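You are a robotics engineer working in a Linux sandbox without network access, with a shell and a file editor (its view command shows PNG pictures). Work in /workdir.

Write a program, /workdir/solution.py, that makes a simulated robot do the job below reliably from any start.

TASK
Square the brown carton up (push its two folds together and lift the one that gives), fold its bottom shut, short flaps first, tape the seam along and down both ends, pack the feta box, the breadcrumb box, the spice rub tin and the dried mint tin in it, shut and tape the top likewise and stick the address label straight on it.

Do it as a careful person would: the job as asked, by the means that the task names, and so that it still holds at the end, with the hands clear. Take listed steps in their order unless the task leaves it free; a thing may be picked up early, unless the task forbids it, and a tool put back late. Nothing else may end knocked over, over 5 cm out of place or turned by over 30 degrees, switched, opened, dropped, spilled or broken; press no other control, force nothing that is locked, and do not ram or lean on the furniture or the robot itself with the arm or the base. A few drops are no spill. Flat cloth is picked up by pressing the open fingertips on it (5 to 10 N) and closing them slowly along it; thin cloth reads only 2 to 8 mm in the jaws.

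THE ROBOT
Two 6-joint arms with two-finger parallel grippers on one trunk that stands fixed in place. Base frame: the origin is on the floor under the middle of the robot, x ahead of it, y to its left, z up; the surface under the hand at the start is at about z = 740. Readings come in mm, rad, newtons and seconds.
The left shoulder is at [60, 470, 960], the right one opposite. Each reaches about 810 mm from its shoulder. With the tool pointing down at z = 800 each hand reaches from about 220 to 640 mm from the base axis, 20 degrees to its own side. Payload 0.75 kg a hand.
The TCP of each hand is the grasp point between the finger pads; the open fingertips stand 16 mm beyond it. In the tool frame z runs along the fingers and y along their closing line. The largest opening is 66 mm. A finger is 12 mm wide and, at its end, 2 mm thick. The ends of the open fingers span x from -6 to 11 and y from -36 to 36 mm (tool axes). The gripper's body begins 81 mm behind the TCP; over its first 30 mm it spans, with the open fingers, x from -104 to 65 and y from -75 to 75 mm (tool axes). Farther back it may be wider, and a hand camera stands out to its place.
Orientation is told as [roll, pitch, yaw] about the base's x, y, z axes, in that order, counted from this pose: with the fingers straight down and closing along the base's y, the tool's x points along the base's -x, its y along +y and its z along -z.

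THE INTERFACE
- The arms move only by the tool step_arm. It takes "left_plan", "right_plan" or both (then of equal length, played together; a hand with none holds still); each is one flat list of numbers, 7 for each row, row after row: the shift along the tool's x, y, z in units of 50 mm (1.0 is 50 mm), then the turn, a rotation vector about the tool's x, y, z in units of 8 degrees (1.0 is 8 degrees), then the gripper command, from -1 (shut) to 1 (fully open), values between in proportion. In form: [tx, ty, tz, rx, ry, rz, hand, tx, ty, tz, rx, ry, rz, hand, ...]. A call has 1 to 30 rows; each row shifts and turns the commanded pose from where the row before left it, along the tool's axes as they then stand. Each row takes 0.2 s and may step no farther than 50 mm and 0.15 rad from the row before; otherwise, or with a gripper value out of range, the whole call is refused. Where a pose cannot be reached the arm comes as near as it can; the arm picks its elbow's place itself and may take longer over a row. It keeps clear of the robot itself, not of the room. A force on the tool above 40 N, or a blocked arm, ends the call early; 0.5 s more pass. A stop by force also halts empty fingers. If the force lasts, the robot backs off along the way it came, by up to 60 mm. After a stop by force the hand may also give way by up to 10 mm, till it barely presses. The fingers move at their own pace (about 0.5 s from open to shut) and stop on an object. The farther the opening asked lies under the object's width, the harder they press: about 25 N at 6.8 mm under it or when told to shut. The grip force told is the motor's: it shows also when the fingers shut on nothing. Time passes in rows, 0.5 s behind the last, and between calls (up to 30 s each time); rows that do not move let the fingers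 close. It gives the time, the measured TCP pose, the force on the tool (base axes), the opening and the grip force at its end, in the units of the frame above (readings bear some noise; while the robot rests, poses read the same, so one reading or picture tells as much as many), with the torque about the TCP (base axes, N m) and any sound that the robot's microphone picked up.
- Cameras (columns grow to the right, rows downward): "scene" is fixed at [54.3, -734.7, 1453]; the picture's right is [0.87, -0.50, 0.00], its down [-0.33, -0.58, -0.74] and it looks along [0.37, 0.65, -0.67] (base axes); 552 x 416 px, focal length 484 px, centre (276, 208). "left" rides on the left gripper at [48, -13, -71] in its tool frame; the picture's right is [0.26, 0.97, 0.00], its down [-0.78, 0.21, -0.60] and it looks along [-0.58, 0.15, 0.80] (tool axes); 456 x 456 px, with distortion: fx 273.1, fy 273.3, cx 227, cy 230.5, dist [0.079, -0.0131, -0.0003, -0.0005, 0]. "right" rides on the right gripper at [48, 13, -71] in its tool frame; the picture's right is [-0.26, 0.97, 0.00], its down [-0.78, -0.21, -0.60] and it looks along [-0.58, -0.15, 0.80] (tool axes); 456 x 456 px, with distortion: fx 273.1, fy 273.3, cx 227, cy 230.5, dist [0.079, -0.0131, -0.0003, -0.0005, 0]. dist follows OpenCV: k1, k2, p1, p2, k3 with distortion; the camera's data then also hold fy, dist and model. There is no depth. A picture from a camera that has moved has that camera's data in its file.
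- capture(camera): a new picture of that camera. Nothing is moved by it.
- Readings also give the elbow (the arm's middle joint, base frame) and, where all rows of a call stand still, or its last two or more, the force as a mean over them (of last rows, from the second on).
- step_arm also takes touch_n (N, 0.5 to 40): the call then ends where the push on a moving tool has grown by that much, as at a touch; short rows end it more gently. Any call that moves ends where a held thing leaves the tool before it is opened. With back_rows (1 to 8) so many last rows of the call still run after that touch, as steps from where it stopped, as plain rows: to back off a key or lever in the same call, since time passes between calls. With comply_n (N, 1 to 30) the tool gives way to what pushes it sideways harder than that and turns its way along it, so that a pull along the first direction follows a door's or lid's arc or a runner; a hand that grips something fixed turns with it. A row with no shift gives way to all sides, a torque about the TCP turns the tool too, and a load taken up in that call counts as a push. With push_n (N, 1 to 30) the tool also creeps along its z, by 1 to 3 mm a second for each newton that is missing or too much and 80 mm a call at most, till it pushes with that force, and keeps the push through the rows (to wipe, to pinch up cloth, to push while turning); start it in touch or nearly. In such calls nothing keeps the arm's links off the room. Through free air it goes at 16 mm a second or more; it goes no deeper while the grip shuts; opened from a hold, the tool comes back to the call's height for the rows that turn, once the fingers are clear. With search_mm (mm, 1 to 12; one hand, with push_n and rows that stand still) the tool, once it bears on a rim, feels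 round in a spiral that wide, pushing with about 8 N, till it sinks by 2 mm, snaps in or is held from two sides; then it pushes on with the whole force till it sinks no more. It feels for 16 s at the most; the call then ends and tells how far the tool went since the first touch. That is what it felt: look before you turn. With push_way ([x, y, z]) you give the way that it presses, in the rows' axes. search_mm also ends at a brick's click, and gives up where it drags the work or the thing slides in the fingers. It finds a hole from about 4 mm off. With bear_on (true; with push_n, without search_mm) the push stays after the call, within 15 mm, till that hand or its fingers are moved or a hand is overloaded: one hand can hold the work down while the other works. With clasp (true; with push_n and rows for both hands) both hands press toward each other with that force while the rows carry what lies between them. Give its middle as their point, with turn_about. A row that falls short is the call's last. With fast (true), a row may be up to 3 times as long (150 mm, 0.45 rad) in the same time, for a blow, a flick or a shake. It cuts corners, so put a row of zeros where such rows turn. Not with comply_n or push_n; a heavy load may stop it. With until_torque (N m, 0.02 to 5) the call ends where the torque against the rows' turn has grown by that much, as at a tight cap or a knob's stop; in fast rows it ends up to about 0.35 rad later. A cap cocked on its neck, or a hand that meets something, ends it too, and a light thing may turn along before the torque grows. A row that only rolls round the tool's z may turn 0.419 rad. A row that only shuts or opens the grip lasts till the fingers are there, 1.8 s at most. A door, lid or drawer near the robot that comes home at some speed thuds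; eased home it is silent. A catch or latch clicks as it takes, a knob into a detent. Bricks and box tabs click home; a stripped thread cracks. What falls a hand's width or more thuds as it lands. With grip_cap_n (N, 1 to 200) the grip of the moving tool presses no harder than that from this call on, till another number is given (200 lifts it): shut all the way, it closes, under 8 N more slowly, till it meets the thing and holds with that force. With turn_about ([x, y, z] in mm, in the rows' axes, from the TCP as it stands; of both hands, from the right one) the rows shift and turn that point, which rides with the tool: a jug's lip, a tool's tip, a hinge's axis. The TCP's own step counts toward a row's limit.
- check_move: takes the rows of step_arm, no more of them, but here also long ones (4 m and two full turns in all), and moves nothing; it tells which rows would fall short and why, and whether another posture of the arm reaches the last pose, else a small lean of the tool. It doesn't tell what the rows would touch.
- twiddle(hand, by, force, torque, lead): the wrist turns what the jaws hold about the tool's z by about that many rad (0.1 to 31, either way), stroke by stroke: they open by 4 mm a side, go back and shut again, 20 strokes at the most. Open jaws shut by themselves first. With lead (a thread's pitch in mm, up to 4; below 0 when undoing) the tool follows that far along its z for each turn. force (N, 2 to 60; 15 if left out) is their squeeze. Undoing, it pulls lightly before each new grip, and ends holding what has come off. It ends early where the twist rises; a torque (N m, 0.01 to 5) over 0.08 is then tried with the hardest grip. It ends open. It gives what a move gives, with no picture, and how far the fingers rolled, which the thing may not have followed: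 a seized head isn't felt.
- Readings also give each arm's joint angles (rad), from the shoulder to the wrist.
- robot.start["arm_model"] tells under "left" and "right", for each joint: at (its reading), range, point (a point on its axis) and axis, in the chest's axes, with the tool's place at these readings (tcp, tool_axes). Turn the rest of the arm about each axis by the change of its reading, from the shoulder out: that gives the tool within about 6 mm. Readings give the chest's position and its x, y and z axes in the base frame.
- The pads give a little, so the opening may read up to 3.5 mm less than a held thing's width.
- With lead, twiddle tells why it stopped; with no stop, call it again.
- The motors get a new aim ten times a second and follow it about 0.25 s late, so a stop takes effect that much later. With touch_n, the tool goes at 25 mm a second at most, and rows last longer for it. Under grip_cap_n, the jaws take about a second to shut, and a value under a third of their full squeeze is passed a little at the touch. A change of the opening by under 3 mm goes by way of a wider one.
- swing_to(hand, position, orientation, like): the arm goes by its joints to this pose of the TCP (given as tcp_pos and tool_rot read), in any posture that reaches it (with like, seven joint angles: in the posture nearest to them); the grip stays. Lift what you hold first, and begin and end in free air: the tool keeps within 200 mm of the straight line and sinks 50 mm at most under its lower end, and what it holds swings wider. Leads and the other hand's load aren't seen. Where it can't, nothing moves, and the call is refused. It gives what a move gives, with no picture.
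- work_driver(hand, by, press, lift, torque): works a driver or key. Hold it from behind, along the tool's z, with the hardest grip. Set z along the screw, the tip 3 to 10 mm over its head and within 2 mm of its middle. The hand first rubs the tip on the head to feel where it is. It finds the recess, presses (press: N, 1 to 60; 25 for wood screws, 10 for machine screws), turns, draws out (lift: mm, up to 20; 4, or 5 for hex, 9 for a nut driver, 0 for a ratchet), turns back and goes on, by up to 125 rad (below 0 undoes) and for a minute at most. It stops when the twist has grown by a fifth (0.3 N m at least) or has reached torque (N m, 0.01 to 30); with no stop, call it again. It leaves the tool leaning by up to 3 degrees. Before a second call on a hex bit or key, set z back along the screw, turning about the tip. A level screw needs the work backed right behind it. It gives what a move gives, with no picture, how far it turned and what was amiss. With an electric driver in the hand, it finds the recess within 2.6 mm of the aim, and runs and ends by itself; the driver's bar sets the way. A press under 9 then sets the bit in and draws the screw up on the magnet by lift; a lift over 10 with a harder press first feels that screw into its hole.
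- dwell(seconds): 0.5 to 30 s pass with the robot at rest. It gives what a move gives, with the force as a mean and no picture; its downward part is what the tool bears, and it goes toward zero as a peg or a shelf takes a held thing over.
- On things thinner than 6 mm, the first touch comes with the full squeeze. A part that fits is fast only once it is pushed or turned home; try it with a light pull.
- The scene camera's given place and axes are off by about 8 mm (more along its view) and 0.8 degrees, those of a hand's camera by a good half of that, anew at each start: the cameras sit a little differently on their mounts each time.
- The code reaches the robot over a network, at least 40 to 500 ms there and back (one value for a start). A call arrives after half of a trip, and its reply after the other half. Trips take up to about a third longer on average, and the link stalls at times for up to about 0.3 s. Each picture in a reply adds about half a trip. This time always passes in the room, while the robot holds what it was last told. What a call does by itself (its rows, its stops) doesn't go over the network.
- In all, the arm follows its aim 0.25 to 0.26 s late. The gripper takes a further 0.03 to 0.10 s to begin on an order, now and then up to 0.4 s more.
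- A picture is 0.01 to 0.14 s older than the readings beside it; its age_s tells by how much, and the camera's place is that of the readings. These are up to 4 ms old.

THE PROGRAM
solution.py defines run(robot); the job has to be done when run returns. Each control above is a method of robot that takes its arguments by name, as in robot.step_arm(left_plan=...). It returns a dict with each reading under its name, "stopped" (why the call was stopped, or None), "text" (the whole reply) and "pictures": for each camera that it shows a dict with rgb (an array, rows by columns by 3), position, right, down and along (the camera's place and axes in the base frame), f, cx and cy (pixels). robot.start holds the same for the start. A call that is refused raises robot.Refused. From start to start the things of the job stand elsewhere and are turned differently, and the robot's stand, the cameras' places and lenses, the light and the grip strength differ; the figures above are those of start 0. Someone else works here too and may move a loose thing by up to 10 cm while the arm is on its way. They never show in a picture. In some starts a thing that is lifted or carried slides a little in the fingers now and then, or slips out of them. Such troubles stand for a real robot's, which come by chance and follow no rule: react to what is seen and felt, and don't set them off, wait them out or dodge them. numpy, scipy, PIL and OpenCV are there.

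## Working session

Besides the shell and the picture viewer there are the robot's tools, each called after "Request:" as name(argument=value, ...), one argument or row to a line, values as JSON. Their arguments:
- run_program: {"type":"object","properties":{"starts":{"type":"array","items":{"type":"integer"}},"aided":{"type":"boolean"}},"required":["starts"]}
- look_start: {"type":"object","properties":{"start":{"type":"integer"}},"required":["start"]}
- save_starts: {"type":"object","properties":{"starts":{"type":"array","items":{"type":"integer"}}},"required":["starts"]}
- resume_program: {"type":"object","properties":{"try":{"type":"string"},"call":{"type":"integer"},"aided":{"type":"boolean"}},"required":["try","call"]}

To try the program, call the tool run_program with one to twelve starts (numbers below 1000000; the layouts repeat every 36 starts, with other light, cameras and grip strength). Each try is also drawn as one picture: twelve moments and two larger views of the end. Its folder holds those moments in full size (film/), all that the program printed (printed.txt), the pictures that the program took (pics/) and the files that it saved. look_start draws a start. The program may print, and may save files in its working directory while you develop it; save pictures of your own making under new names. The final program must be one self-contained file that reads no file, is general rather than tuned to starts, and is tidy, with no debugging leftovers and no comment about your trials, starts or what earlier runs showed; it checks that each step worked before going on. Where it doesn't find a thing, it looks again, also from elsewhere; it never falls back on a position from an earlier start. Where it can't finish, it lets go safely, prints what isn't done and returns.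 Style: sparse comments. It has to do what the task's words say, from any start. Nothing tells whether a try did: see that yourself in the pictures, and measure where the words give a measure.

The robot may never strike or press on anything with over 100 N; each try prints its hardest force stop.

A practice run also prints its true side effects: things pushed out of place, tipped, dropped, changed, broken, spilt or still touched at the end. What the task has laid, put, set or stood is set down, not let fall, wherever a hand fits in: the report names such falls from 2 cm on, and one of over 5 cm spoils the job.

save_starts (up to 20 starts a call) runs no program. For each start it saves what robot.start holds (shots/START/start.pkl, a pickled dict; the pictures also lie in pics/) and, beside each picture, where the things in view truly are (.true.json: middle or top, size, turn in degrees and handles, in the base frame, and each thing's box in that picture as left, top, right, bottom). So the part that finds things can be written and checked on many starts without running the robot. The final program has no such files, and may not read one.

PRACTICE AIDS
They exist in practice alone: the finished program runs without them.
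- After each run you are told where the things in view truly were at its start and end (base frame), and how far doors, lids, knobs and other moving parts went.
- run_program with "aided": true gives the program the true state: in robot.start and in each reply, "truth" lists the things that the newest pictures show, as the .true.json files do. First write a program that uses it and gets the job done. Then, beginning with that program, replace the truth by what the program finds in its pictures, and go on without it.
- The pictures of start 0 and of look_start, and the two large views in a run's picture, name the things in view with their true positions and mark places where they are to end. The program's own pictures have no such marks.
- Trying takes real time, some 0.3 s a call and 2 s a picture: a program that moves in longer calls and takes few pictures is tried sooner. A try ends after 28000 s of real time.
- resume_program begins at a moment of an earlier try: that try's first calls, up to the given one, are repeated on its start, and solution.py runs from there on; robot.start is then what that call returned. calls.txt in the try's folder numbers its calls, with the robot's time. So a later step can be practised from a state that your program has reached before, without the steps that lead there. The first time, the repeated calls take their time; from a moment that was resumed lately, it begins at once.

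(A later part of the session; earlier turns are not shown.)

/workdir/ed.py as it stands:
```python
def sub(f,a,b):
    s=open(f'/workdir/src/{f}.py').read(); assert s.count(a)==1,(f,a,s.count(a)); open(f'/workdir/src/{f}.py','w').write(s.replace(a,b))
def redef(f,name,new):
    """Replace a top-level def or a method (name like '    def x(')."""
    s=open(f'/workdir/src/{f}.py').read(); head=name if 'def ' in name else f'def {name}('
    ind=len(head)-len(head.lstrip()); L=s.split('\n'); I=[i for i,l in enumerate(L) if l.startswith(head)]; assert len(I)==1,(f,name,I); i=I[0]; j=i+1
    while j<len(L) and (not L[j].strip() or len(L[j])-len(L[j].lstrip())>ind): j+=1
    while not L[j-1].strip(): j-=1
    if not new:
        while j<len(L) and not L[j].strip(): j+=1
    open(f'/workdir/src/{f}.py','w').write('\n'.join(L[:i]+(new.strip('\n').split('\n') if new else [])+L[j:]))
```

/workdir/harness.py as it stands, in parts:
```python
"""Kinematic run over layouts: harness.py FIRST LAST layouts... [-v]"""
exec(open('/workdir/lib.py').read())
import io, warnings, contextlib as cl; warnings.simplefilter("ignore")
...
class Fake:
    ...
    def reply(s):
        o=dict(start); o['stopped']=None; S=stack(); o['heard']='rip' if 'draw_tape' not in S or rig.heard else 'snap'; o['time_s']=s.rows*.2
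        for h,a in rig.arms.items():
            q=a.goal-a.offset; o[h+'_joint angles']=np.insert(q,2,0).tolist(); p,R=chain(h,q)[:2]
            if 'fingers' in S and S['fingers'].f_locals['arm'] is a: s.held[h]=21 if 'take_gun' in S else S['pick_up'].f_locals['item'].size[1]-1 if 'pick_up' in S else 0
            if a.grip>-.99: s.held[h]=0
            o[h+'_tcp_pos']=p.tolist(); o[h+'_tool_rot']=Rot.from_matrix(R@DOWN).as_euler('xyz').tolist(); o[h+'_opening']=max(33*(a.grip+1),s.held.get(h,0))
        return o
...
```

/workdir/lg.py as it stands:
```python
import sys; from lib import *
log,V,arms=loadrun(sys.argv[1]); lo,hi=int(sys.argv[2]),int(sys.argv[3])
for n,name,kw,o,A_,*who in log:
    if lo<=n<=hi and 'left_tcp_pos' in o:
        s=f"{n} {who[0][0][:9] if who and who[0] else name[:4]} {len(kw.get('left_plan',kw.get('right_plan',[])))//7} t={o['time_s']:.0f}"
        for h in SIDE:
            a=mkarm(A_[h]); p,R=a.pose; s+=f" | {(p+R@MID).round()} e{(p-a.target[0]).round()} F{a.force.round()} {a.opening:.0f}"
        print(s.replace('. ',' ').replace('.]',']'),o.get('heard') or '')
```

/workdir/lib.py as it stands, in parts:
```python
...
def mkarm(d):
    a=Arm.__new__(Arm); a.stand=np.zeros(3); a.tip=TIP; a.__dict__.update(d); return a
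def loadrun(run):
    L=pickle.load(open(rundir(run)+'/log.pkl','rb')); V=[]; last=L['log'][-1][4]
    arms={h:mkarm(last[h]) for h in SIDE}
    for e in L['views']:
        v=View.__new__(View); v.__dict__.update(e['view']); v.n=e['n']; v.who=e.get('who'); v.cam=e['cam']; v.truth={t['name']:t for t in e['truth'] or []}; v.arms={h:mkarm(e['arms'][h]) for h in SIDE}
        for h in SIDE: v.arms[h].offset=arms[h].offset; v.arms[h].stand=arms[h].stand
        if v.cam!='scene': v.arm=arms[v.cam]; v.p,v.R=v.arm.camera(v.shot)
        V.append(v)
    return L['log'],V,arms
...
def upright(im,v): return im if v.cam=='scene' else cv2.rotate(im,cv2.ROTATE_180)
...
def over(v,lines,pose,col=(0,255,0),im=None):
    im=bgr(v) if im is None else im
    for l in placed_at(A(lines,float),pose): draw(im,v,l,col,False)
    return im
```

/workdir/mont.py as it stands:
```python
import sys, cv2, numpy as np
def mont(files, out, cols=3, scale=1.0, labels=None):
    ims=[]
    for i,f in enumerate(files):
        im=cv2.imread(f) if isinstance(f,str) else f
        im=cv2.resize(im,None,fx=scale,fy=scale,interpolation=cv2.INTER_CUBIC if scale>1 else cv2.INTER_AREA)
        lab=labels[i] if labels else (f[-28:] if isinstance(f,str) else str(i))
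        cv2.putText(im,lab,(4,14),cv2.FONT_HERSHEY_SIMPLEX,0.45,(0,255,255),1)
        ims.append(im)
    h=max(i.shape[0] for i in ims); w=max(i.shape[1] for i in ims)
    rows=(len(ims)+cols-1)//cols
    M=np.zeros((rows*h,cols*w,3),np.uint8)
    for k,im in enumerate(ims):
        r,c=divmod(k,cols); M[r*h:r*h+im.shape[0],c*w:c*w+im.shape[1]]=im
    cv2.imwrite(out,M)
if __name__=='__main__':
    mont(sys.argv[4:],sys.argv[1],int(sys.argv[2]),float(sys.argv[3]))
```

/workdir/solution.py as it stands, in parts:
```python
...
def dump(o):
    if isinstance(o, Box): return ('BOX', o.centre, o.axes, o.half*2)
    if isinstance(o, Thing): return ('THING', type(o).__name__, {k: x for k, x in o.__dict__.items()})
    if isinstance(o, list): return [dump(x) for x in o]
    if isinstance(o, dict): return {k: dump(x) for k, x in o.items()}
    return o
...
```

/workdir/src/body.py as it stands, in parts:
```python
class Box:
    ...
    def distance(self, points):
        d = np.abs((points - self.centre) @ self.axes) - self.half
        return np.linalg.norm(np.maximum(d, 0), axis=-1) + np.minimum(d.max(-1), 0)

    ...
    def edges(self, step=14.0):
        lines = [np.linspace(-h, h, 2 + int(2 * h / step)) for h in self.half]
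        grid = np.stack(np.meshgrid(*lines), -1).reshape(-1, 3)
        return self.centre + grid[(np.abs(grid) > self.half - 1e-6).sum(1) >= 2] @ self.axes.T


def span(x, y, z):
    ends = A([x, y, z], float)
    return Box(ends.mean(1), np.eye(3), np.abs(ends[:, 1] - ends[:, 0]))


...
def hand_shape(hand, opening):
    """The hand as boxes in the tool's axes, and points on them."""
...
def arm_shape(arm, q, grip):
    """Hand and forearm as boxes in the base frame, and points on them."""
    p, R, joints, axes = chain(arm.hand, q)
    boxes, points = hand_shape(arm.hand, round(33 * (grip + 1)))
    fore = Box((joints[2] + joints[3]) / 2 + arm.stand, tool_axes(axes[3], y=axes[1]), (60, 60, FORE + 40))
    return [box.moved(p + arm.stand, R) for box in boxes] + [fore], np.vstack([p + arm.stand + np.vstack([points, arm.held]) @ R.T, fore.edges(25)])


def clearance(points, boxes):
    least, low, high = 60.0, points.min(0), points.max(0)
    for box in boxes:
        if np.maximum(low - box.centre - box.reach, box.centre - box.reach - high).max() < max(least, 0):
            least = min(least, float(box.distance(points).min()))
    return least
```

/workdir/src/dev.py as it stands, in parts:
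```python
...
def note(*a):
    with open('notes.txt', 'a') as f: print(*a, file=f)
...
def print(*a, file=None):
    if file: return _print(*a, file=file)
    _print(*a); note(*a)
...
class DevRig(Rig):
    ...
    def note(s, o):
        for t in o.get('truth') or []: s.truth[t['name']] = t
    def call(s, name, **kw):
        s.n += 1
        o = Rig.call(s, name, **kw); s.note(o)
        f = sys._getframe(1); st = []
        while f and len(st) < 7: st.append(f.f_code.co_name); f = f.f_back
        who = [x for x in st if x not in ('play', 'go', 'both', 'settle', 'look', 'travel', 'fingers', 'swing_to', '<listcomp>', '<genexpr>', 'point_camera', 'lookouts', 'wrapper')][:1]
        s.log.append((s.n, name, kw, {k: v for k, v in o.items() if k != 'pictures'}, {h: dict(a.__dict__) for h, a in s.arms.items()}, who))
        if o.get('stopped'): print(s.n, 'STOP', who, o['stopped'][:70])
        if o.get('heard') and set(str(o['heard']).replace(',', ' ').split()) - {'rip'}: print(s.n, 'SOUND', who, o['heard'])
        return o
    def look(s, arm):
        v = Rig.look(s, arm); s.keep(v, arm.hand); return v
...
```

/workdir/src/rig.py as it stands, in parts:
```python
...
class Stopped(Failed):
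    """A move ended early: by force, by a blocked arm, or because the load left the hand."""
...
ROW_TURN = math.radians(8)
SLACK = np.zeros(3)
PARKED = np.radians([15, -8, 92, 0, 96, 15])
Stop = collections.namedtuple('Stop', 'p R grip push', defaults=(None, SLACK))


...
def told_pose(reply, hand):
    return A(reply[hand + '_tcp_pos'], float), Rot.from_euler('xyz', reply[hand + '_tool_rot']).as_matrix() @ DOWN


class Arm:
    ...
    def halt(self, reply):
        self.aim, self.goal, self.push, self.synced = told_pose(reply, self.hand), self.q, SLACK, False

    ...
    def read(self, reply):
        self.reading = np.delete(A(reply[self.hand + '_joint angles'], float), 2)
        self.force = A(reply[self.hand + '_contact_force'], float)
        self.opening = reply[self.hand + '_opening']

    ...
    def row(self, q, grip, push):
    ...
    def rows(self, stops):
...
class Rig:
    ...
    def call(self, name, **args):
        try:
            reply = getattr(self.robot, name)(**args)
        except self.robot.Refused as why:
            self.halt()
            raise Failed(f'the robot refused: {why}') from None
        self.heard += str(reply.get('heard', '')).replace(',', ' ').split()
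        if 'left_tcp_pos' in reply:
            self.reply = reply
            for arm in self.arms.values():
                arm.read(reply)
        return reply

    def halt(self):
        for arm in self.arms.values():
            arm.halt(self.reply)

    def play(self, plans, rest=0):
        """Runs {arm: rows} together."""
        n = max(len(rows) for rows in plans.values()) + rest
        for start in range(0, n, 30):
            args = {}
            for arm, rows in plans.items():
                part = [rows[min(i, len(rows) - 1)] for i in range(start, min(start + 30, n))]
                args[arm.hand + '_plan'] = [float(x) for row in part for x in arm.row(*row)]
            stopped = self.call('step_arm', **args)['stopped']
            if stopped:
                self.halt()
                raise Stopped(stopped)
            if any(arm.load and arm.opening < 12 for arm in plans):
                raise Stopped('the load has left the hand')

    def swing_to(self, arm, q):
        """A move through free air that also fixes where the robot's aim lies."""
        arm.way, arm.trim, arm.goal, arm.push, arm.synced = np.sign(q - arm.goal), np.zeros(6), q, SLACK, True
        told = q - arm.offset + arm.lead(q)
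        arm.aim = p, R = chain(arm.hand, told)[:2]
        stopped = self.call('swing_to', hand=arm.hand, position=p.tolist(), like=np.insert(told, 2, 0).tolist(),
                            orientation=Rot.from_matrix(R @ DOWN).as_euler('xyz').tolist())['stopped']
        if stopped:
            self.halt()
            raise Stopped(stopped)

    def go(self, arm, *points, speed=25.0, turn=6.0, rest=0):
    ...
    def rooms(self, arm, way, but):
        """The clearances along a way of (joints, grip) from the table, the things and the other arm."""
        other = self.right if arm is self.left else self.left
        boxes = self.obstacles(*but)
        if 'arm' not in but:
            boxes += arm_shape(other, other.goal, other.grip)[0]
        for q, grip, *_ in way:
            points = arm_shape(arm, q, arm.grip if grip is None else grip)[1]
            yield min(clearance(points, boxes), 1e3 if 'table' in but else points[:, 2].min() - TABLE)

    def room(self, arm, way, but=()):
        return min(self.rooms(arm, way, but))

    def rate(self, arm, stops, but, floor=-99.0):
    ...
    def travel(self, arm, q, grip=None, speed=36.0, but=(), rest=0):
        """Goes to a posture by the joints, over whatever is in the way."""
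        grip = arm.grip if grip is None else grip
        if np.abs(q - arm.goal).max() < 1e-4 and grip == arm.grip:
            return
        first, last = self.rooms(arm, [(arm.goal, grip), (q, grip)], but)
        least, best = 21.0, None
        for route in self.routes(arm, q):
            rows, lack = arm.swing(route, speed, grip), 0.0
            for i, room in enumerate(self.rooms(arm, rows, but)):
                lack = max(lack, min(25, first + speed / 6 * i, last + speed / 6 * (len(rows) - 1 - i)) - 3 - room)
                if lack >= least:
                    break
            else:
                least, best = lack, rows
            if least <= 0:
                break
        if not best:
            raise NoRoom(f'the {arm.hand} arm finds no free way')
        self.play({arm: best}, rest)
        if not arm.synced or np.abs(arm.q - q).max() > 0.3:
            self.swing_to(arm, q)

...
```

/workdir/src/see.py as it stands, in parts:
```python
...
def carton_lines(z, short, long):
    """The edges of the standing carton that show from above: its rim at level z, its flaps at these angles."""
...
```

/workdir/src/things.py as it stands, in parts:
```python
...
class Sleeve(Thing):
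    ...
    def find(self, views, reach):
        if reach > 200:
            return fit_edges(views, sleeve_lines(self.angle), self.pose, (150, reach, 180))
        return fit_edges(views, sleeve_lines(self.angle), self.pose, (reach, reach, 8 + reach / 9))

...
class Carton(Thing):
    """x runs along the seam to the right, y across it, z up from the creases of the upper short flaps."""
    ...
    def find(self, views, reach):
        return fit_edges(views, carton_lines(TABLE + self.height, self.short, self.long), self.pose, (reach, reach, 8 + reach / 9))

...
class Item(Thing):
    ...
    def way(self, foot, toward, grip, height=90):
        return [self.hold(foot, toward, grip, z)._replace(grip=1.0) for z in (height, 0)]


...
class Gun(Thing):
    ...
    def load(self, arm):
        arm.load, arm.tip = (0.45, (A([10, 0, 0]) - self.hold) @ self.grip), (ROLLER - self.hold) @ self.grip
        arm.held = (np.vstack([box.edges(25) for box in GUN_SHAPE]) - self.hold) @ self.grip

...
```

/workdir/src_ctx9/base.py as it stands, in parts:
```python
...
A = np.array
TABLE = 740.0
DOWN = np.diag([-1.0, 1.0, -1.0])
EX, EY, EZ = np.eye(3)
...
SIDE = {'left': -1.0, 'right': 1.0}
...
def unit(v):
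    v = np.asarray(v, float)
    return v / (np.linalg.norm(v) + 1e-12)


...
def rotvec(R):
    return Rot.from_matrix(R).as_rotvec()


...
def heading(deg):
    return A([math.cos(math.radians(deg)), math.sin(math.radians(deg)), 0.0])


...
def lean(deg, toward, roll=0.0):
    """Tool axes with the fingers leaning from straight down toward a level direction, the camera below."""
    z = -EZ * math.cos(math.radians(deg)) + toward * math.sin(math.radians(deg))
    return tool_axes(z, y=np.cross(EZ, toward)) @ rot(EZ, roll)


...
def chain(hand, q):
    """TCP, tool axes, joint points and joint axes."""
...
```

View /workdir/runs/061_start3/film.png

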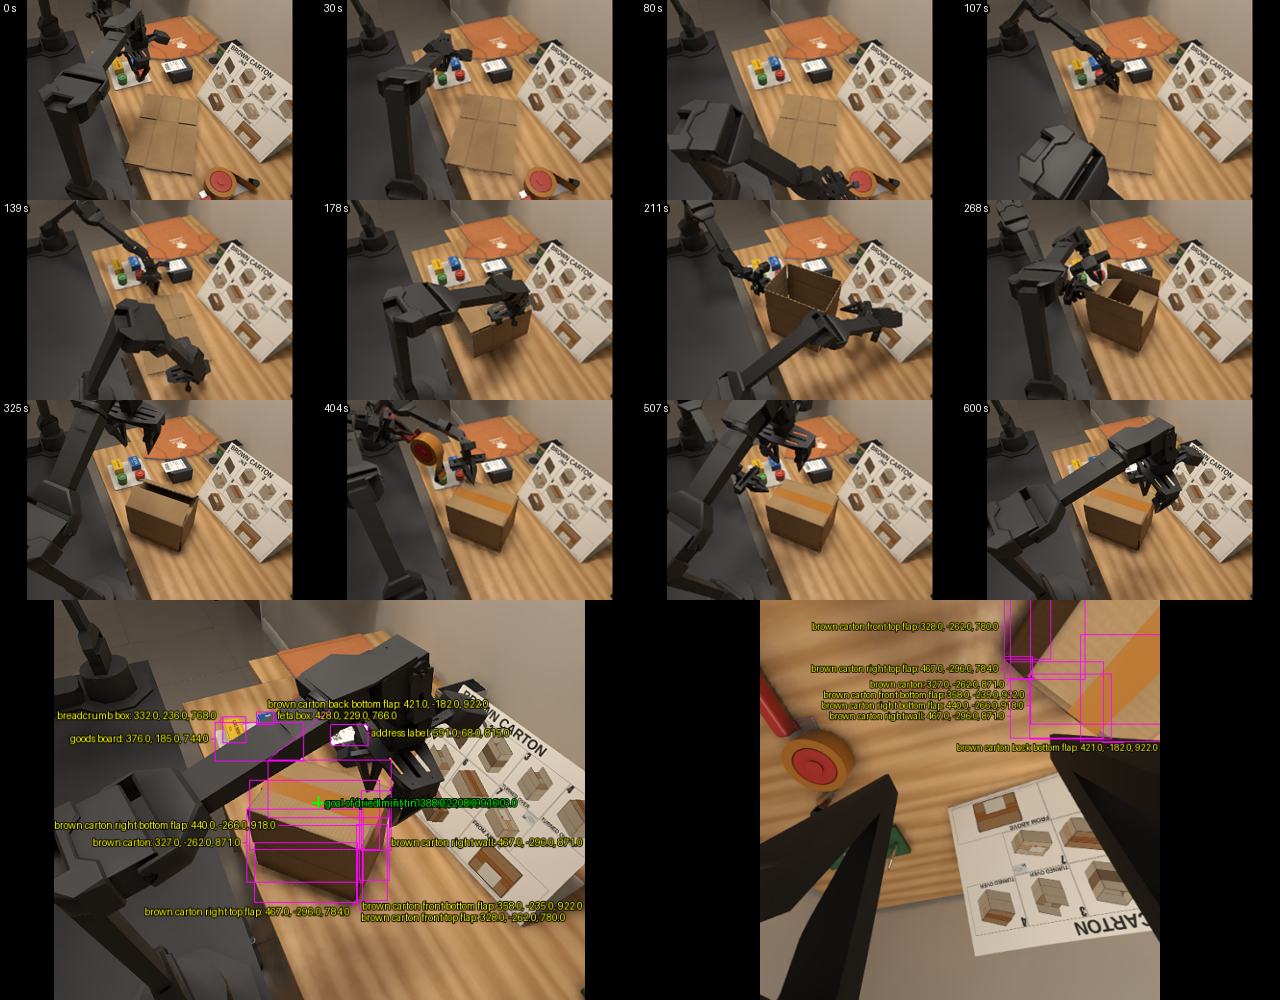

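```bash
cd /workdir; python3 - <<'EOF'
exec(open('/workdir/lib.py').read())
for run,ns in (('061_start3',(204,205,208,209,210)),):
    log,V,arms=loadrun(run)
    for n,name,kw,o,A_,who in log:
        if n in ns:
            print(n,[l for l in o['text'].split('\n') if not l.startswith(('left_','right_','chest','time','truth'))][:2], o['left_elbow'])
            print('   goal',np.degrees(A_['left']['goal']-A_['left']['offset']).round(1),'read',np.degrees(A_['left']['reading']).round(1))
import re
seen={}
for d in sorted(glob.glob('runs/06[01]_*')):
    log,V,arms=loadrun(d.split('/')[-1])
    for n,name,kw,o,A_,who in log:
        if name=='step_arm':
            t=o['text'].split('\n')[0]
            seen.setdefault(re.sub(r'[\d.]+','#',t)[:170],[]).append((d[-11:],n,who[0]))
for k,v in seen.items(): print(len(v),k,v[:2])
EOF
```

```text
204 ["left hand out of reach, approached as far as the arm can: row 1 (row 1: the arm would meet the robot's body; short by 16.0 mm and 0.017 rad)", "left joints allow a turn about the tool's z of: [5.411, -0.524]"] [107.0, 261.3, 1177.9]
   goal [ 76.2  41.8  97.   44.  -37.  148.5] read [ 77.3  33.2 101.2  50.5 -34.5 141.6]
205 ["left hand out of reach, approached as far as the arm can: row 1 (row 1: the arm would meet the robot's body; short by 50.0 mm and 0.017 rad)", "left joints allow a turn about the tool's z of: [5.411, -0.524]"] [107.0, 261.3, 1177.9]
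   goal [ 76.2  41.8  97.   44.  -37.  148.5] read [ 77.3  33.2 101.2  50.5 -34.6 141.6]
208 ["left hand out of reach, approached as far as the arm can: row 1 (row 1: the arm would meet the robot's body; short by 17.0 mm and 0.017 rad)", "left joints allow a turn about the tool's z of: [5.411, -0.524]"] [107.0, 261.3, 1177.9]
   goal [ 75.4  43.5  93.2  45.  -35.2 146.5] read [ 77.3  33.3 101.2  50.4 -34.6 141.6]
209 ["left joints allow a turn about the tool's z of: [4.189, -1.92]", "right joints allow a turn about the tool's z of: [3.84, -2.094]"] [102.8, 361.2, 1243.0]
   goal [ 61.5  35.  101.  -10.6 -45.   82.4] read [ 68.6  11.2  97.1   2.5 -14.7  70. ]
210 ["left joints allow a turn about the tool's z of: [1.571, -4.363]", "right joints allow a turn about the tool's z of: [5.411, -0.698]"] [89.1, 318.1, 1223.9]
   goal [ 72.9  45.   93.5  35.8 -34.3 -26.8] read [ 79.1  19.3  93.3  84.  -28.6 -78.5]
1689 time_s: # [('060_start11', 3, 'calibrate'), ('060_start11', 5, 'calibrate')]
```

```bash
cd /workdir; python3 - <<'EOF'
exec(open('/workdir/lib.py').read())
import re
seen={}
for d in sorted(glob.glob('runs/0*')):
    try: L=pickle.load(open(d+'/log.pkl','rb'))['log']
    except Exception as e: continue
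    for e in L:
        o=e[3]
        for t in o.get('text','').split('\n'):
            if 'out of reach' in t or 'would' in t:
                k=re.sub(r'[\d.]+','#',t); k=k[:10]+k[k.find('(row'):][:90]
                seen.setdefault(k,[]).append((d[5:],e[0]))
for k,v in seen.items(): print(len(v),k,sorted({a for a,b in v}),v[:1])
log,V,arms=loadrun('061_start3'); print({k:v for k,v in log[203][3].items() if k not in ('truth','text') and 'left' not in k and 'right' not in k}); print([k for k in log[203][3] if 'left' in k])
EOF
```

```text
7 left hand (row #: joint # at its end (# is at the shoulder); short by # mm and # rad) ['053_start25', '061_start16', '061_start3'] [('053_start25', 185)]
4 right hand(row #: joint # at its end (# is at the shoulder); short by # mm and # rad) ['053_start25', '061_start16', '061_start3'] [('053_start25', 187)]
36 left hand (row #: the arm would meet the robot's body; short by # mm and # rad) ['057_start25', '061_start16', '061_start29', '061_start3'] [('057_start25', 397)]
1 left hand (row #: the arm can't take that pose from this posture; short by # mm and # rad) ['061_start16'] [('061_start16', 155)]
{'stopped': None, 'time_s': 465.7, 'chest position': [-0.1, -0.2, 959.9], 'chest axes': [[1.0, 0.0, 0.0], [0.0, 1.0, 0.0], [0.0, 0.0, 1.0]]}
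['left_tcp_pos', 'left_tool_rot', 'left_contact_force', 'left_torque', 'left_opening', 'left_gripper_force', 'left_joint angles', 'left_elbow', 'left hand out of reach, approached as far as the arm can', "left joints allow a turn about the tool's z of"]
```

View /workdir/runs/061_start3/film/10_507s.png

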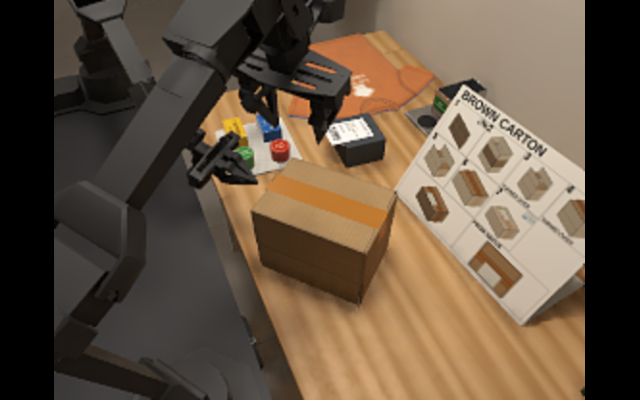

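```bash
cd /workdir; python3 - <<'EOF'
exec(open('/workdir/lib.py').read())
for run in ('057_start25','061_start16','061_start29','061_start3'):
    log,V,arms=loadrun(run); last=-9
    for n,name,kw,o,A_,*who in log:
        t=[l for l in o.get('text','').split('\n') if 'would meet' in l or "can't take" in l]
        if t:
            if n>last+2:
                a=mkarm(A_['left']); q=a.reading; p,R,P,ax=chain('left',q); a.held=np.zeros((0,3)); a.stand=np.zeros(3); pts=arm_shape(a,q,a.grip)[1]; r=pts[pts[:,0]<260]
                print(run,n,who,t[0][60:130],'\n   tcp',p.round(),'z',R[:,2].round(2),'x',R[:,0].round(2),'wrist',P[3].round(),'elbow',P[2].round(),'lowest',r[r[:,2].argmin()].round(),np.degrees(q).round())
            last=n
EOF
python3 -c "
import pickle;s=pickle.load(open('/workdir/shots/0/start.pkl','rb'));print([k for k in s]); print(s['arm_model']['left'])"
```

```text
057_start25 397 [] w 10 (row 10: the arm would meet the robot's body; short by 3.0 mm and 
   tcp [ 241. -116.  797.] z [ 0.11 -0.86 -0.5 ] x [-0.39  0.43 -0.82] wrist [218.  55. 897.] elbow [ 151.  232. 1130.] lowest [ 242. -124.  780.] [ 69.  45.  96. -31. -23.  41.]
061_start16 64 [['drag']] w 10 (row 10: the arm would meet the robot's body; short by 4.0 mm and 
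   tcp [ 279. -154.  764.] z [ 0.25 -0.49 -0.84] x [-0.44  0.71 -0.55] wrist [230. -56. 931.] elbow [ 148.  198. 1068.] lowest [ 257. -147.  762.] [72. 58. 59. -9. 30. 19.]
061_start16 75 [['drag']] w 2 (row 2: the arm would meet the robot's body; short by 4.0 mm and 0 
   tcp [ 276. -157.  763.] z [ 0.24 -0.49 -0.84] x [-0.43  0.72 -0.55] wrist [227. -59. 930.] elbow [ 146.  196. 1066.] lowest [ 254. -149.  761.] [ 72.  58.  59. -10.  30.  20.]
061_start16 97 [['drag']] w 2 (row 2: the arm would meet the robot's body; short by 6.0 mm and 0 
   tcp [ 273. -160.  763.] z [ 0.24 -0.51 -0.83] x [-0.42  0.71 -0.56] wrist [224. -58. 928.] elbow [ 145.  196. 1066.] lowest [ 258. -148.  760.] [73. 58. 59. -9. 29. 19.]
061_start16 155 [['clasp_and_turn']] w 8 (row 8: the arm can't take that pose from this posture; short by 4 
   tcp [ 335. -129. 1025.] z [ 0.33 -0.86 -0.38] x [-0.23  0.32 -0.92] wrist [ 269.   44. 1101.] elbow [ 144.  298. 1199.] lowest [ 250.  -82. 1036.] [ 64.  27.  82.  54.   6. -50.]
061_start16 328 [['clasp_and_turn']] w 1 (row 1: the arm would meet the robot's body; short by 14.0 mm and  
   tcp [ 192. -149.  898.] z [ 0.79 -0.51 -0.35] x [ 0.34 -0.11  0.93] wrist [ 34. -47. 968.] elbow [  47.  210. 1121.] lowest [ 90. -69. 827.] [ 93.  47.  74.  94. -55. 119.]
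061_start16 347 [['clasp_and_turn']] w 1 (row 1: the arm would meet the robot's body; short by 15.0 mm and  
   tcp [ 191. -148.  899.] z [ 0.79 -0.51 -0.35] x [ 0.34 -0.12  0.93] wrist [ 34. -47. 969.] elbow [  47.  211. 1122.] lowest [ 90. -68. 828.] [ 93.  47.  74.  94. -54. 119.]
061_start16 366 [['clasp_and_turn']] w 1 (row 1: the arm would meet the robot's body; short by 15.0 mm and  
   tcp [ 192. -148.  898.] z [ 0.79 -0.51 -0.35] x [ 0.34 -0.11  0.93] wrist [ 34. -47. 968.] elbow [  47.  211. 1122.] lowest [ 90. -68. 827.] [ 93.  47.  74.  94. -55. 119.]
061_start29 77 [['drag']] w 3 (row 3: the arm would meet the robot's body; short by 7.0 mm and 0 
   tcp [ 242. -194.  782.] z [ 0.27 -0.59 -0.76] x [-0.92 -0.39 -0.02] wrist [188. -76. 934.] elbow [ 126.  189. 1061.] lowest [ 236. -205.  768.] [ 77.  59.  56. -17.  26. 112.]
061_start3 204 [['clasp_and_turn']] w 1 (row 1: the arm would meet the robot's body; short by 16.0 mm and  
   tcp [276. -93. 905.] z [ 0.61 -0.72 -0.32] x [ 0.17 -0.28  0.95] wrist [154.  52. 969.] elbow [ 107.  261. 1178.] lowest [182.  -7. 830.] [ 77.  33. 101.  50. -34. 142.]
061_start3 222 [['clasp_and_turn']] w 1 (row 1: the arm would meet the robot's body; short by 15.0 mm and  
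   tcp [278. -93. 905.] z [ 0.61 -0.72 -0.32] x [ 0.17 -0.28  0.95] wrist [155.  51. 969.] elbow [ 108.  261. 1178.] lowest [183.  -7. 831.] [ 77.  33. 101.  51. -34. 141.]
061_start3 241 [['clasp_and_turn']] w 1 (row 1: the arm would meet the robot's body; short by 15.0 mm and  
   tcp [269. -87. 905.] z [ 0.62 -0.71 -0.32] x [ 0.17 -0.27  0.95] wrist [144.  56. 969.] elbow [ 102.  263. 1181.] lowest [174.  -3. 830.] [ 78.  32. 103.  52. -36. 141.]
['stopped', 'text', 'time_s', 'left_tcp_pos', 'left_tool_rot', 'left_contact_force', 'left_torque', 'left_opening', 'left_gripper_force', 'left_joint angles', 'left_elbow', 'right_tcp_pos', 'right_tool_rot', 'right_contact_force', 'right_torque', 'right_opening', 'right_gripper_force', 'right_joint angles', 'right_elbow', 'chest position', 'chest axes', 'pictures', 'arm_model']
{'at': [0.93358, 0.42691, 0.0, 1.1856, 0.0007, 1.54497, 0.93183], 'range': [[-3.05433, 3.05433], [-1.81514, 1.22173], [0.0, 0.0], [0.03491, 3.10669], [-3.05433, 3.05433], [-1.8326, 2.19911], [-3.05433, 3.05433]], 'point': [[60.0, 470.0, -48.1], [60.0, 470.0, 0.0], [60.0, 470.0, 0.0], [166.2, 326.6, 248.4], [285.1, 166.0, 240.1], [344.5, 85.7, 235.9], [343.5, 87.0, 131.2]], 'axis': [[0.0, 0.0, -1.0], [0.8037, 0.595, 0.0], [0.0, 0.0, 0.0], [0.8037, 0.595, 0.0], [-0.5945, 0.803, 0.0417], [0.8037, 0.595, -0.0007], [0.01, -0.0122, 0.9999]], 'slides': [False, False, False, False, False, False, False], 'tcp': [342.6, 88.1, 36.2], 'tool_axes': [[-1.0, 0.0009, 0.0092], [0.001, 0.9999, 0.0122], [-0.0092, 0.0122, -0.9999]]}
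```

```bash
cd /workdir; cp solution.py sol_061.py; cat > src/probe.py <<'EOF'
import pickle
def run(robot):
    out = []; dice = np.random.default_rng(1)
    def probe(hand, poses):
        p0, R0 = told_pose(robot.start, hand); rows = []
        for p, R in poses:
            rows += [*(R0.T @ (p - p0) / 50), *(rotvec(R0.T @ R) / ROW_TURN), 1.0]; p0, R0 = p, R
        try: o = robot.check_move(**{hand + '_plan': [float(x) for x in rows]}); t = o['text']
        except robot.Refused as e: t = 'REF ' + str(e)
        out.append((hand, poses, t))
    for x in (40, 100, 140, 170, 185, 200, 215, 230, 260):
        for y in (-100, 0, 100, 200):
            probe('left', [(A([x, y, 1000.]), DOWN), (A([x, y, 700.]), DOWN)])
    for k in range(330):
        hand = 'left' if k < 250 else 'right'; s = -SIDE[hand]
        R = lean(dice.uniform(0, 85), heading(-s * dice.uniform(10, 90)), dice.choice([0, 90, -90, 180, dice.uniform(-180, 180)]))
        if k % 2: p = A([dice.uniform(180, 330), s * dice.uniform(-150, 250), 1010]); q = p - EZ * 290
        else: p = A([370, s * dice.uniform(-150, 250), dice.uniform(750, 850)]); q = p - EX * 220
        probe(hand, [(A([350, p[1], 1010.]), R), (p, R), (q, R)])
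    pickle.dump(out, open('probe.pkl', 'wb'))
    print(out[0][2][:400]); print(out[14][2][:400])
EOF
cat src/base.py src/cam.py src/body.py src/rig.py src/probe.py > solution.py; mv src/probe.py probe_src.py
```

```text
(no output)
```

Request:
run_program(
  starts=[0],
  aided=true,
)

```text
start 0: the program ran to its end; ended at 186 s after 366 calls; force stops 0; side effects: none; picture: runs/062_start0/film.png
truly, at the start (base frame, mm): brown carton middle [440.0, -204.0, 742.0], turned -118.0 degrees; feta box middle [331.0, 144.0, 766.0], turned 2.0 degrees; brown carton inside top [401.0, -182.0, 823.0], turned -118.0 degrees; breadcrumb box middle [335.0, 49.0, 768.0], turned 2.0 degrees; spice rub tin middle [441.0, 148.0, 767.0], turned -88.0 degrees; dried mint tin middle [445.0, 52.0, 769.0], turned -88.0 degrees; address label middle [571.0, 67.0, 815.0], turned -104.0 degrees; goods board middle [381.0, 98.0, 744.0], turned -88.0 degrees; brown carton front bottom flap middle [360.0, -160.0, 742.0], turned to 0.0 degrees (shut 90.0, open 0.0); brown carton left bottom flap middle [380.0, -131.0, 748.0], turned to 0.0 degrees (shut 90.0, open 0.0); brown carton left wall middle [457.0, -173.0, 748.0], turned to 2.0 degrees (shut 90.0, open 0.0); brown carton back bottom flap middle [284.0, -301.0, 751.0], turned to 0.0 degrees (shut 90.0, open 0.0); brown carton back wall middle [364.0, -344.0, 751.0], turned to 178.0 degrees (shut 90.0, open 0.0); label feeder middle [596.0, 61.0, 777.0], turned -104.0 degrees; brown carton right bottom flap middle [270.0, -334.0, 745.0], turned to -0.0 degrees (shut 90.0, open 0.0); brown carton right wall middle [347.0, -375.0, 745.0], turned to 2.0 degrees (shut 90.0, open 0.0)
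truly, at the end (base frame, mm): brown carton middle [440.0, -204.0, 742.0], turned -118.0 degrees; feta box middle [331.0, 144.0, 766.0], turned 2.0 degrees; brown carton inside top [401.0, -182.0, 823.0], turned -118.0 degrees; breadcrumb box middle [335.0, 49.0, 768.0], turned 2.0 degrees; spice rub tin middle [441.0, 148.0, 767.0], turned -88.0 degrees; dried mint tin middle [445.0, 52.0, 769.0], turned -88.0 degrees; address label middle [571.0, 67.0, 815.0], turned -104.0 degrees; goods board middle [381.0, 98.0, 744.0], turned -88.0 degrees; brown carton front bottom flap middle [360.0, -160.0, 742.0], turned to 0.0 degrees (shut 90.0, open 0.0); brown carton left bottom flap middle [380.0, -131.0, 748.0], turned to 0.0 degrees (shut 90.0, open 0.0); brown carton left wall middle [457.0, -173.0, 748.0], turned to 2.0 degrees (shut 90.0, open 0.0); brown carton back bottom flap middle [284.0, -301.0, 751.0], turned to 0.0 degrees (shut 90.0, open 0.0); brown carton back wall middle [364.0, -344.0, 751.0], turned to 178.0 degrees (shut 90.0, open 0.0); label feeder middle [596.0, 61.0, 777.0], turned -104.0 degrees; brown carton right bottom flap middle [270.0, -334.0, 745.0], turned to -0.0 degrees (shut 90.0, open 0.0); brown carton right wall middle [347.0, -375.0, 745.0], turned to 2.0 degrees (shut 90.0, open 0.0)
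truly, parts that move: brown carton front bottom flap turns from 90 (shut) to 0 (open) degrees: 0 at the start, 0 to 0 on the way, 0 at the end; brown carton left bottom flap turns from 90 (shut) to 0 (open) degrees: 0 at the start, 0 to 0 on the way, 0 at the end; brown carton left wall turns from 90 (shut) to 0 (open) degrees: 2 at the start, 2 to 2 on the way, 2 at the end; brown carton back bottom flap turns from 90 (shut) to 0 (open) degrees: 0 at the start, 0 to 0 on the way, 0 at the end; brown carton back wall turns from 90 (shut) to 0 (open) degrees: 178 at the start, 178 to 178 on the way, 178 at the end; brown carton right bottom flap turns from 90 (shut) to 0 (open) degrees: -0 at the start, -0 to -0 on the way, -0 at the end; brown carton right wall turns from 90 (shut) to 0 (open) degrees: 2 at the start, 2 to 2 on the way, 2 at the end
left hand would fall short: row 1, 2 (row 1: the arm is stretched; short by 26.0 mm and 0.0 rad; no clear posture reaches the last pose from here)
left hand would fall short: row 2 (row 2: the arm would meet the robot's body; short by 147.0 mm and 0.0 rad; no clear posture reaches the last pose from here)
```

```bash
cd /workdir; cat > t_probe.py <<'EOF'
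exec(open('/workdir/lib.py').read())
import re
out=pickle.load(open('runs/062_start0/probe.pkl','rb')); D=[]
for k,(hand,poses,t) in enumerate(out):
    m=re.search(r"\(row (\d): the arm would meet the robot's body; short by ([\d.]+) mm",t)
    if m and int(m[1])==len(poses):
        (p,R),(q,_)=poses[-2:]; P=q+unit(p-q)*float(m[2])
        if k<36: print(P.round(),end=' ')
        D.append((hand,P,R,k))
    elif k<36: print(poses[-1][0][:2],t[:12] if 'fall' not in t else t[t.find('(')+1:][:25],end=' ')
    if k<36 and k%4==3: print()
print(len(D))
def gaps(box):
    G=[]
    for hand,P,R,k in D:
        boxes,_=hand_shape(hand,66); G.append([box.distance(P+b.edges(8)@R.T).min() for b in boxes])
    return A(G)
best=[]
for X in range(150,216,5):
    for Z in range(740,830,5):
        g=gaps(span((-300,X),(-600,600),(0,Z))).min(1); best.append((g.std(),X,Z,g.mean(),g.min(),g.max()))
for b in sorted(best)[:6]: print(A(b))
_,X,Z,*_=min(best); G=gaps(span((-300,X),(-600,600),(0,Z)))
for j in set(G.argmin(1)): g=G.min(1)[G.argmin(1)==j]; print(j,len(g),np.percentile(g,[0,25,50,75,100]).round())
EOF
python3 t_probe.py
```

```text
Traceback (most recent call last):
  File "/workdir/t_probe.py", line 10, in <module>
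    elif k<36: print(poses[-1][0][:2],t[:12] if 'fall' not in t else t[t.find('(')+1:][:25],end=' ')
               ~~~~~^^^^^^^^^^^^^^^^^^^^^^^^^^^^^^^^^^^^^^^^^^^^^^^^^^^^^^^^^^^^^^^^^^^^^^^^^^^^^^^^
TypeError: print() got an unexpected keyword argument 'end'
```

```bash
cd /workdir; echo "print = _print" >> lib.py; python3 t_probe.py
```

```text
[  40. -100.] row 1: the arm is stretch [ 40.   0. 848.] [ 40. 100. 849.] [ 40. 200. 851.] 
[ 100. -100.] row 1: the arm is stretch [100.   0. 846.] [100. 100. 848.] [100. 200. 850.] 
[ 140. -100.] row 1: the arm is stretch [140.   0. 847.] [140. 100. 848.] [140. 200. 850.] 
[ 170. -100.] row 1: the arm is stretch [170.   0. 845.] [170. 100. 847.] [170. 200. 849.] 
[ 185. -100.] row 1: the arm is stretch [185.   0. 836.] [185. 100. 843.] [185. 200. 846.] 
[ 200. -100.] row 1: the arm is stretch [200.   0. 784.] [200. 100. 786.] [200. 200. 788.] 
[ 215. -100.] row 1: the arm is stretch [215.   0. 758.] [215. 100. 760.] [215. 200. 761.] 
[ 230. -100.] row 1: the arm is stretch [230.   0. 756.] [230. 100. 759.] [230. 200. 761.] 
[ 260. -100.] row 1: the arm is stretch [260.   0.] every row is [260. 100.] every row is [260. 200.] every row is 
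167
[  4.24 170.   825.     2.52 -14.01  10.5 ]
[  4.39 165.   820.     8.08  -9.01  15.6 ]
[  4.57 175.   825.     0.05 -17.47  10.5 ]
[  4.59 160.   815.    13.95  -4.01  21.57]
[  4.66 170.   820.     5.33 -12.47  15.5 ]
[  4.72 165.   825.     5.32 -13.65  15.29]
0 40 [-2.  1.  3.  5.  8.]
2 13 [-3.  2.  4.  5. 10.]
4 26 [-4. -1.  0.  4.  9.]
5 15 [-14. -10.  -7.  -1.   7.]
6 20 [ 1.  5.  6.  8. 10.]
7 2 [1. 1. 1. 1. 2.]
8 4 [1. 1. 2. 4. 4.]
9 7 [-1.  0.  2.  3.  4.]
10 18 [0. 2. 3. 6. 9.]
11 1 [4. 4. 4. 4. 4.]
12 2 [2. 3. 4. 5. 6.]
13 2 [0. 1. 2. 4. 5.]
14 6 [1. 2. 2. 2. 7.]
15 11 [1. 2. 5. 7. 8.]
```

```bash
cd /workdir; python3 - <<'EOF'
from ed import *
sub('rig','''            points = arm_shape(arm, q, arm.grip if grip is None else grip)[1]
            yield min(clearance(points, boxes), 1e3 if 'table' in but else points[:, 2].min() - TABLE)
''','''            points = arm_shape(arm, q, arm.grip if grip is None else grip)[1]
            room = min(clearance(points, boxes), 1e3 if 'table' in but else points[:, 2].min() - TABLE)
            if clearance(points, [DECK]) < 45:
                room = min(room, clearance(arm_shape(arm, q - arm.offset, 1.0)[1], [DECK]))
            yield room
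''')
sub('rig','"""The clearances along a way of (joints, grip) from the table, the things and the other arm."""','"""The clearances along a way of (joints, grip) from the table, the things and the robot itself."""')
sub('rig',"PARKED = np.radians([15, -8, 92, 0, 96, 15])\n","PARKED = np.radians([15, -8, 92, 0, 96, 15])\nDECK = span((-300, 176), (-600, 600), (0, 831))\n")
sub('rig','''            stopped = self.call('step_arm', **args)['stopped']
            if stopped:
                self.halt()
                raise Stopped(stopped)
''','''            self.call('step_arm', **args)
''')
sub('rig','''        stopped = self.call('swing_to', hand=arm.hand, position=p.tolist(), like=np.insert(told, 2, 0).tolist(),
                            orientation=Rot.from_matrix(R @ DOWN).as_euler('xyz').tolist())['stopped']
        if stopped:
            self.halt()
            raise Stopped(stopped)
''','''        self.call('swing_to', hand=arm.hand, position=p.tolist(), like=np.insert(told, 2, 0).tolist(),
                  orientation=Rot.from_matrix(R @ DOWN).as_euler('xyz').tolist())
''')
sub('rig','''                arm.read(reply)
        return reply
''','''                arm.read(reply)
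        stopped = reply.get('stopped') or next((f'{key}: {reply[key]}' for key in reply if 'out of reach' in key), None)
        if stopped:
            self.halt()
            raise Stopped(stopped)
        return reply
''')
sub('rig','''        self.play({arm: best}, rest)
''','''        bent = [abs(row[0][4] - arm.offset[4]) > 0.14 for row in best]
        for by_rows, part in itertools.groupby(zip(best, bent, [True] + bent), lambda entry: entry[1] and entry[2]):
            rows, arm.grip = [entry[0] for entry in part], grip
            if by_rows:
                self.play({arm: rows}, rest)
            else:
                self.swing_to(arm, rows[-1][0])
''')
sub('rig','"""Goes to a posture by the joints, over whatever is in the way."""','"""Goes to a posture by the joints, over whatever is in the way; swing_to bridges a straight wrist."""')
sub('dev','''        o = Rig.call(s, name, **kw); s.note(o)
''','''        err = None
        try: o = Rig.call(s, name, **kw)
        except Stopped as e: o, err = s.reply, e
        s.note(o)
''')
sub('dev',"        if o.get('stopped'): print(s.n, 'STOP', who, o['stopped'][:70])","        if err: print(s.n, 'STOP', who)")
sub('dev',"""o['heard'])
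        return o""","""o['heard'])
        if err: raise err
        return o""")
EOF
python3 lg.py 061_start29 95 142; python3 - <<'EOF'
exec(open('/workdir/lib.py').read())
log,V,arms=loadrun('061_start29')
print([(n,round(t['now'])) for n,name,kw,o,*_ in log for t in o.get('truth') or [] if t['name']=='brown carton right wall' and 95<n<180 and name=='capture'])
EOF
```

```text
95 open_slee 17 t=196 | [ 356 -129  845] e[14  7 44] F[ 0 -2  3] 0 | [ 258 -370 1091] e[11 10 22] F[ 2  2 -1] 66 
96 open_slee 16 t=199 | [ 356 -129  842] e[15  8 42] F[0 2 2] 0 | [ 418 -542  834] e[13 11 27] F[-4  2  2] 56 
98 open_slee 4 t=201 | [ 358 -131  798] e[17  6 45] F[-4 10  2] 0 | [ 418 -544  781] e[14  8 28] F[1 1 4] 56 
99 open_slee 1 t=202 | [ 354 -132  752] e[12  5  0] F[-3 10  2] 0 | [ 405 -550  754] e[1 2 1] F[ 2 -1  3] 56 
100 open_slee 1 t=203 | [ 344 -138  753] e[ 2 -1  1] F[-1  2  3] 0 | [ 404 -551  753] e[-1  2 -1] F[-1  1  3] 56 
101 open_slee 1 t=204 | [ 342 -136  750] e[ 0  1 -2] F[ 0 -0  2] 0 | [ 402 -553  752] e[-3  0 -2] F[-6  3  3] 56 
102 open_slee 5 t=206 | [ 340 -137  740] e[-2  1  1] F[-4  5 10] 0 | [ 404 -555  744] e[-1 -2  7] F[-9  2 16] 55 
103 open_slee 5 t=207 | [ 338 -136  739] e[-3  1  1] F[-4 12 12] 0 | [ 404 -550  750] e[-0  0  2] F[ 6 -4 -5] 56 
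104 open_slee 1 t=208 | [ 339 -137  740] e[-3  1  2] F[-4 12 12] 0 | [ 402 -549  748] e[-2  1 -1] F[ 3 -2  3] 56 
105 open_slee 1 t=209 | [ 339 -137  740] e[-3  1  2] F[-5 13 12] 0 | [ 403 -549  749] e[-1  1  0] F[-6  3  2] 56 
106 open_slee 1 t=210 | [ 339 -137  740] e[-3  1  2] F[-5 12 12] 0 | [ 403 -549  748] e[-1  0 -0] F[-5  2  3] 56 
107 open_slee 5 t=212 | [ 342 -145  741] e[-1  3  4] F[-6 28  2] 0 | [ 403 -542  751] e[0 1 2] F[  6 -16  -5] 56 
108 open_slee 6 t=213 | [ 341 -145  742] e[-2  2  1] F[ 3 -1 -8] 0 | [ 402 -540  769] e[-0  2  4] F[  6 -15  -4] 56 
109 open_slee 4 t=215 | [ 341 -146  742] e[-2  2  2] F[ 0  5 -7] 0 | [ 405 -526  812] e[4 6 8] F[  8 -11  -2] 56 
110 open_slee 7 t=217 | [ 340 -146  745] e[-3  2  5] F[ 2 -6 -6] 0 | [ 403 -481  878] e[ 9  5 12] F[ 8 -5 -3] 56 
112 withdraw 8 t=219 | [ 339 -129  860] e[10  4 20] F[  4 -11  -4] 0 | [ 403 -480  878] e[ 8  6 12] F[ 6 -4 -3] 56 
113 inspect 16 t=223 | [ 339 -128  861] e[ 9  5 22] F[ 3 -9 -4] 0 | [ 256 -369 1090] e[10 11 21] F[6 2 2] 66 
114 inspect 15 t=227 | [ 286 -109 1042] e[12 15 45] F[ 2 -5 -2] 66 | [ 255 -369 1090] e[10 11 20] F[4 2 2] 66 
117 open_slee 17 t=236 | [ 319 -108  845] e[16  7 44] F[ 1 -0  3] 0 | [ 255 -370 1089] e[ 9 11 20] F[3 1 1] 66 
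118 open_slee 16 t=239 | [ 318 -108  841] e[15  7 41] F[0 3 2] 0 | [ 419 -504  882] e[10 11 27] F[-6  2  1] 56 
120 open_slee 4 t=241 | [ 320 -111  795] e[17  5 43] F[-3  9  3] 0 | [ 421 -506  828] e[12  8 28] F[1 1 3] 56 
121 open_slee 1 t=242 | [ 301 -111  751] e[-3  4 -1] F[-2 10  3] 0 | [ 406 -512  802] e[-2  2  2] F[ 1 -0  2] 56 
122 open_slee 1 t=243 | [ 305 -117  753] e[ 1 -2  0] F[-4 12  3] 0 | [ 405 -514  799] e[-3  0 -2] F[-5  2  2] 56 
123 open_slee 1 t=244 | [ 304 -116  753] e[ 1 -1  1] F[ 1 -2 -4] 0 | [ 407 -514  799] e[-1  0 -1] F[-6  2  3] 56 
124 open_slee 4 t=246 | [ 306 -116  740] e[2 0 2] F[-3  9  9] 0 | [ 410 -515  797] e[ 1 -1 -0] F[-1  0  3] 56 
125 open_slee 3 t=247 | [ 306 -116  740] e[2 0 2] F[-4 12 11] 0 | [ 409 -511  792] e[2 1 1] F[ 2 -2  3] 56 
126 open_slee 1 t=248 | [ 306 -115  738] e[2 1 0] F[-5 13 11] 0 | [ 408 -510  791] e[ 0  1 -1] F[0 1 2] 56 
127 open_slee 1 t=248 | [ 306 -115  738] e[2 1 0] F[-5 13 10] 0 | [ 406 -510  791] e[-2  1 -1] F[-6  2  2] 56 
128 open_slee 1 t=249 | [ 306 -115  738] e[2 1 0] F[-5 12 11] 0 | [ 409 -513  791] e[ 1 -2 -1] F[ 0 -0 -5] 56 
129 open_slee 5 t=251 | [ 307 -126  742] e[ 1 -0  5] F[-8 29  3] 0 | [ 406 -505  791] e[0 0 1] F[  6 -13   0] 56 
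130 open_slee 6 t=253 | [ 307 -129  747] e[ 1 -3  6] F[-3 10 -5] 0 | [ 404 -498  811] e[0 2 6] F[  7 -11   0] 56 
131 open_slee 4 t=254 | [ 306 -129  748] e[-0 -3  8] F[ 2 -6 -6] 0 | [ 404 -484  832] e[3 3 4] F[ 3 -8  0] 56 
132 open_slee 7 t=256 | [ 307 -129  752] e[ 1 -3 12] F[ 1 -3 -5] 0 | [ 399 -451  869] e[6 6 6] F[ 6 -3 -4] 56 
133 open_slee 10 t=259 | [ 317 -198  781] e[12  0 40] F[-2  7  6] 0 | [ 473 -488  880] e[ 7 12 17] F[-9  2 -1] 56 
134 open_slee 10 t=262 | [ 318 -199  780] e[13 -1 39] F[-0  2  2] 0 | [ 432 -412  915] e[ 9  9 14] F[9 0 0] 56 
135 open_slee 3 t=263 | [ 318 -199  780] e[13 -1 39] F[-2  1  3] 0 | [ 423 -407  907] e[4 8 5] F[10 -1 -0] 56 
136 open_slee 7 t=265 | [ 312 -184  778] e[13  2 37] F[ 1 -9 -8] 0 | [ 423 -406  907] e[4 8 6] F[ 8  0 -1] 56 
137 open_slee 7 t=267 | [ 285 -129  921] e[13  8 41] F[  2 -10  -3] 0 | [ 422 -406  907] e[3 8 5] F[ 7  0 -1] 56 
138 open_slee 24 t=272 | [ 378  410 1099] e[17 19 19] F[ 1  0 -5] 0 | [ 423 -406  907] e[3 8 6] F[ 6 -0 -0] 56 
139 open_slee 16 t=277 | [ 378  410 1101] e[16 19 20] F[ 3 -1 -2] 0 | [ 375 -303  871] e[12  4 18] F[1 0 3] 56 
140 open_slee 0 t=284 | [ 378  411 1103] e[16 20 22] F[ 4 -0  0] 0 | [ 374 -304  869] e[11  4 16] F[-0 -1  3] 56 
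141 open_slee 22 t=289 | [ 377  411 1103] e[16 20 23] F[ 3 -0 -1] 0 | [ 425 -395  927] e[10  9 24] F[-8 -0 -2] 56 
142 withdraw 5 t=291 | [ 377  411 1103] e[16 20 23] F[ 4 -2 -0] 0 | [ 454 -448  959] e[11  9 26] F[-8  1 -2] 56 
[(97, 2), (111, 52), (115, 21), (116, 21), (119, 21), (149, 24), (179, 23)]
```

```bash
cd /workdir; python3 - <<'EOF'
from ed import *
sub('rig',"        if not arm.synced or np.abs(arm.q - q).max() > 0.3:","        if not arm.synced or np.abs(arm.q - q).max() > 0.3 or np.linalg.norm(arm.miss) > 20:")
EOF
cat > t_g.py <<'EOF'
exec(open('/workdir/lib.py').read())
ims=[];names=[]
for run,n,t in (('061_start25',125,(390,-216,-51)),('061_start7',121,(392,-218,-51)),('061_start3',129,(390,-213,-52))):
    log,V,arms=loadrun(run); W=[v for v in V if n-1<=v.n<=n]
    c=Carton(t,'bottom',90,0); a=c.find(W,120); b=c.find(W,12); print(run,a,b)
    L=carton_lines(TABLE+c.height,c.short,c.long)
    for v in W:
        im=over(v,L,b[0]); im=over(v,L,a[0],(0,0,255),im); ims.append(upright(im,v)); names.append(f'{run[-2:]} {v.n}')
mont(ims,'v/a.png',3,1,names)
EOF
python3 t_g.py
```

```text
061_start25 (array([ 263.25, -319.75,  -50.6 ]), np.float64(0.3222368680513822)) (array([ 388. , -215.5,  -50.8]), np.float64(0.3026388467956777))
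061_start7 (array([ 262.25, -322.12,  -51.3 ]), np.float64(0.3088789330907615)) (array([ 390.25, -222.12,  -51.3 ]), np.float64(0.2988580849479599))
061_start3 (array([ 389.25, -214.12,  -51.3 ]), np.float64(0.32245233896616343)) (array([ 389.25, -214.  ,  -51.3 ]), np.float64(0.32293074839823954))
```

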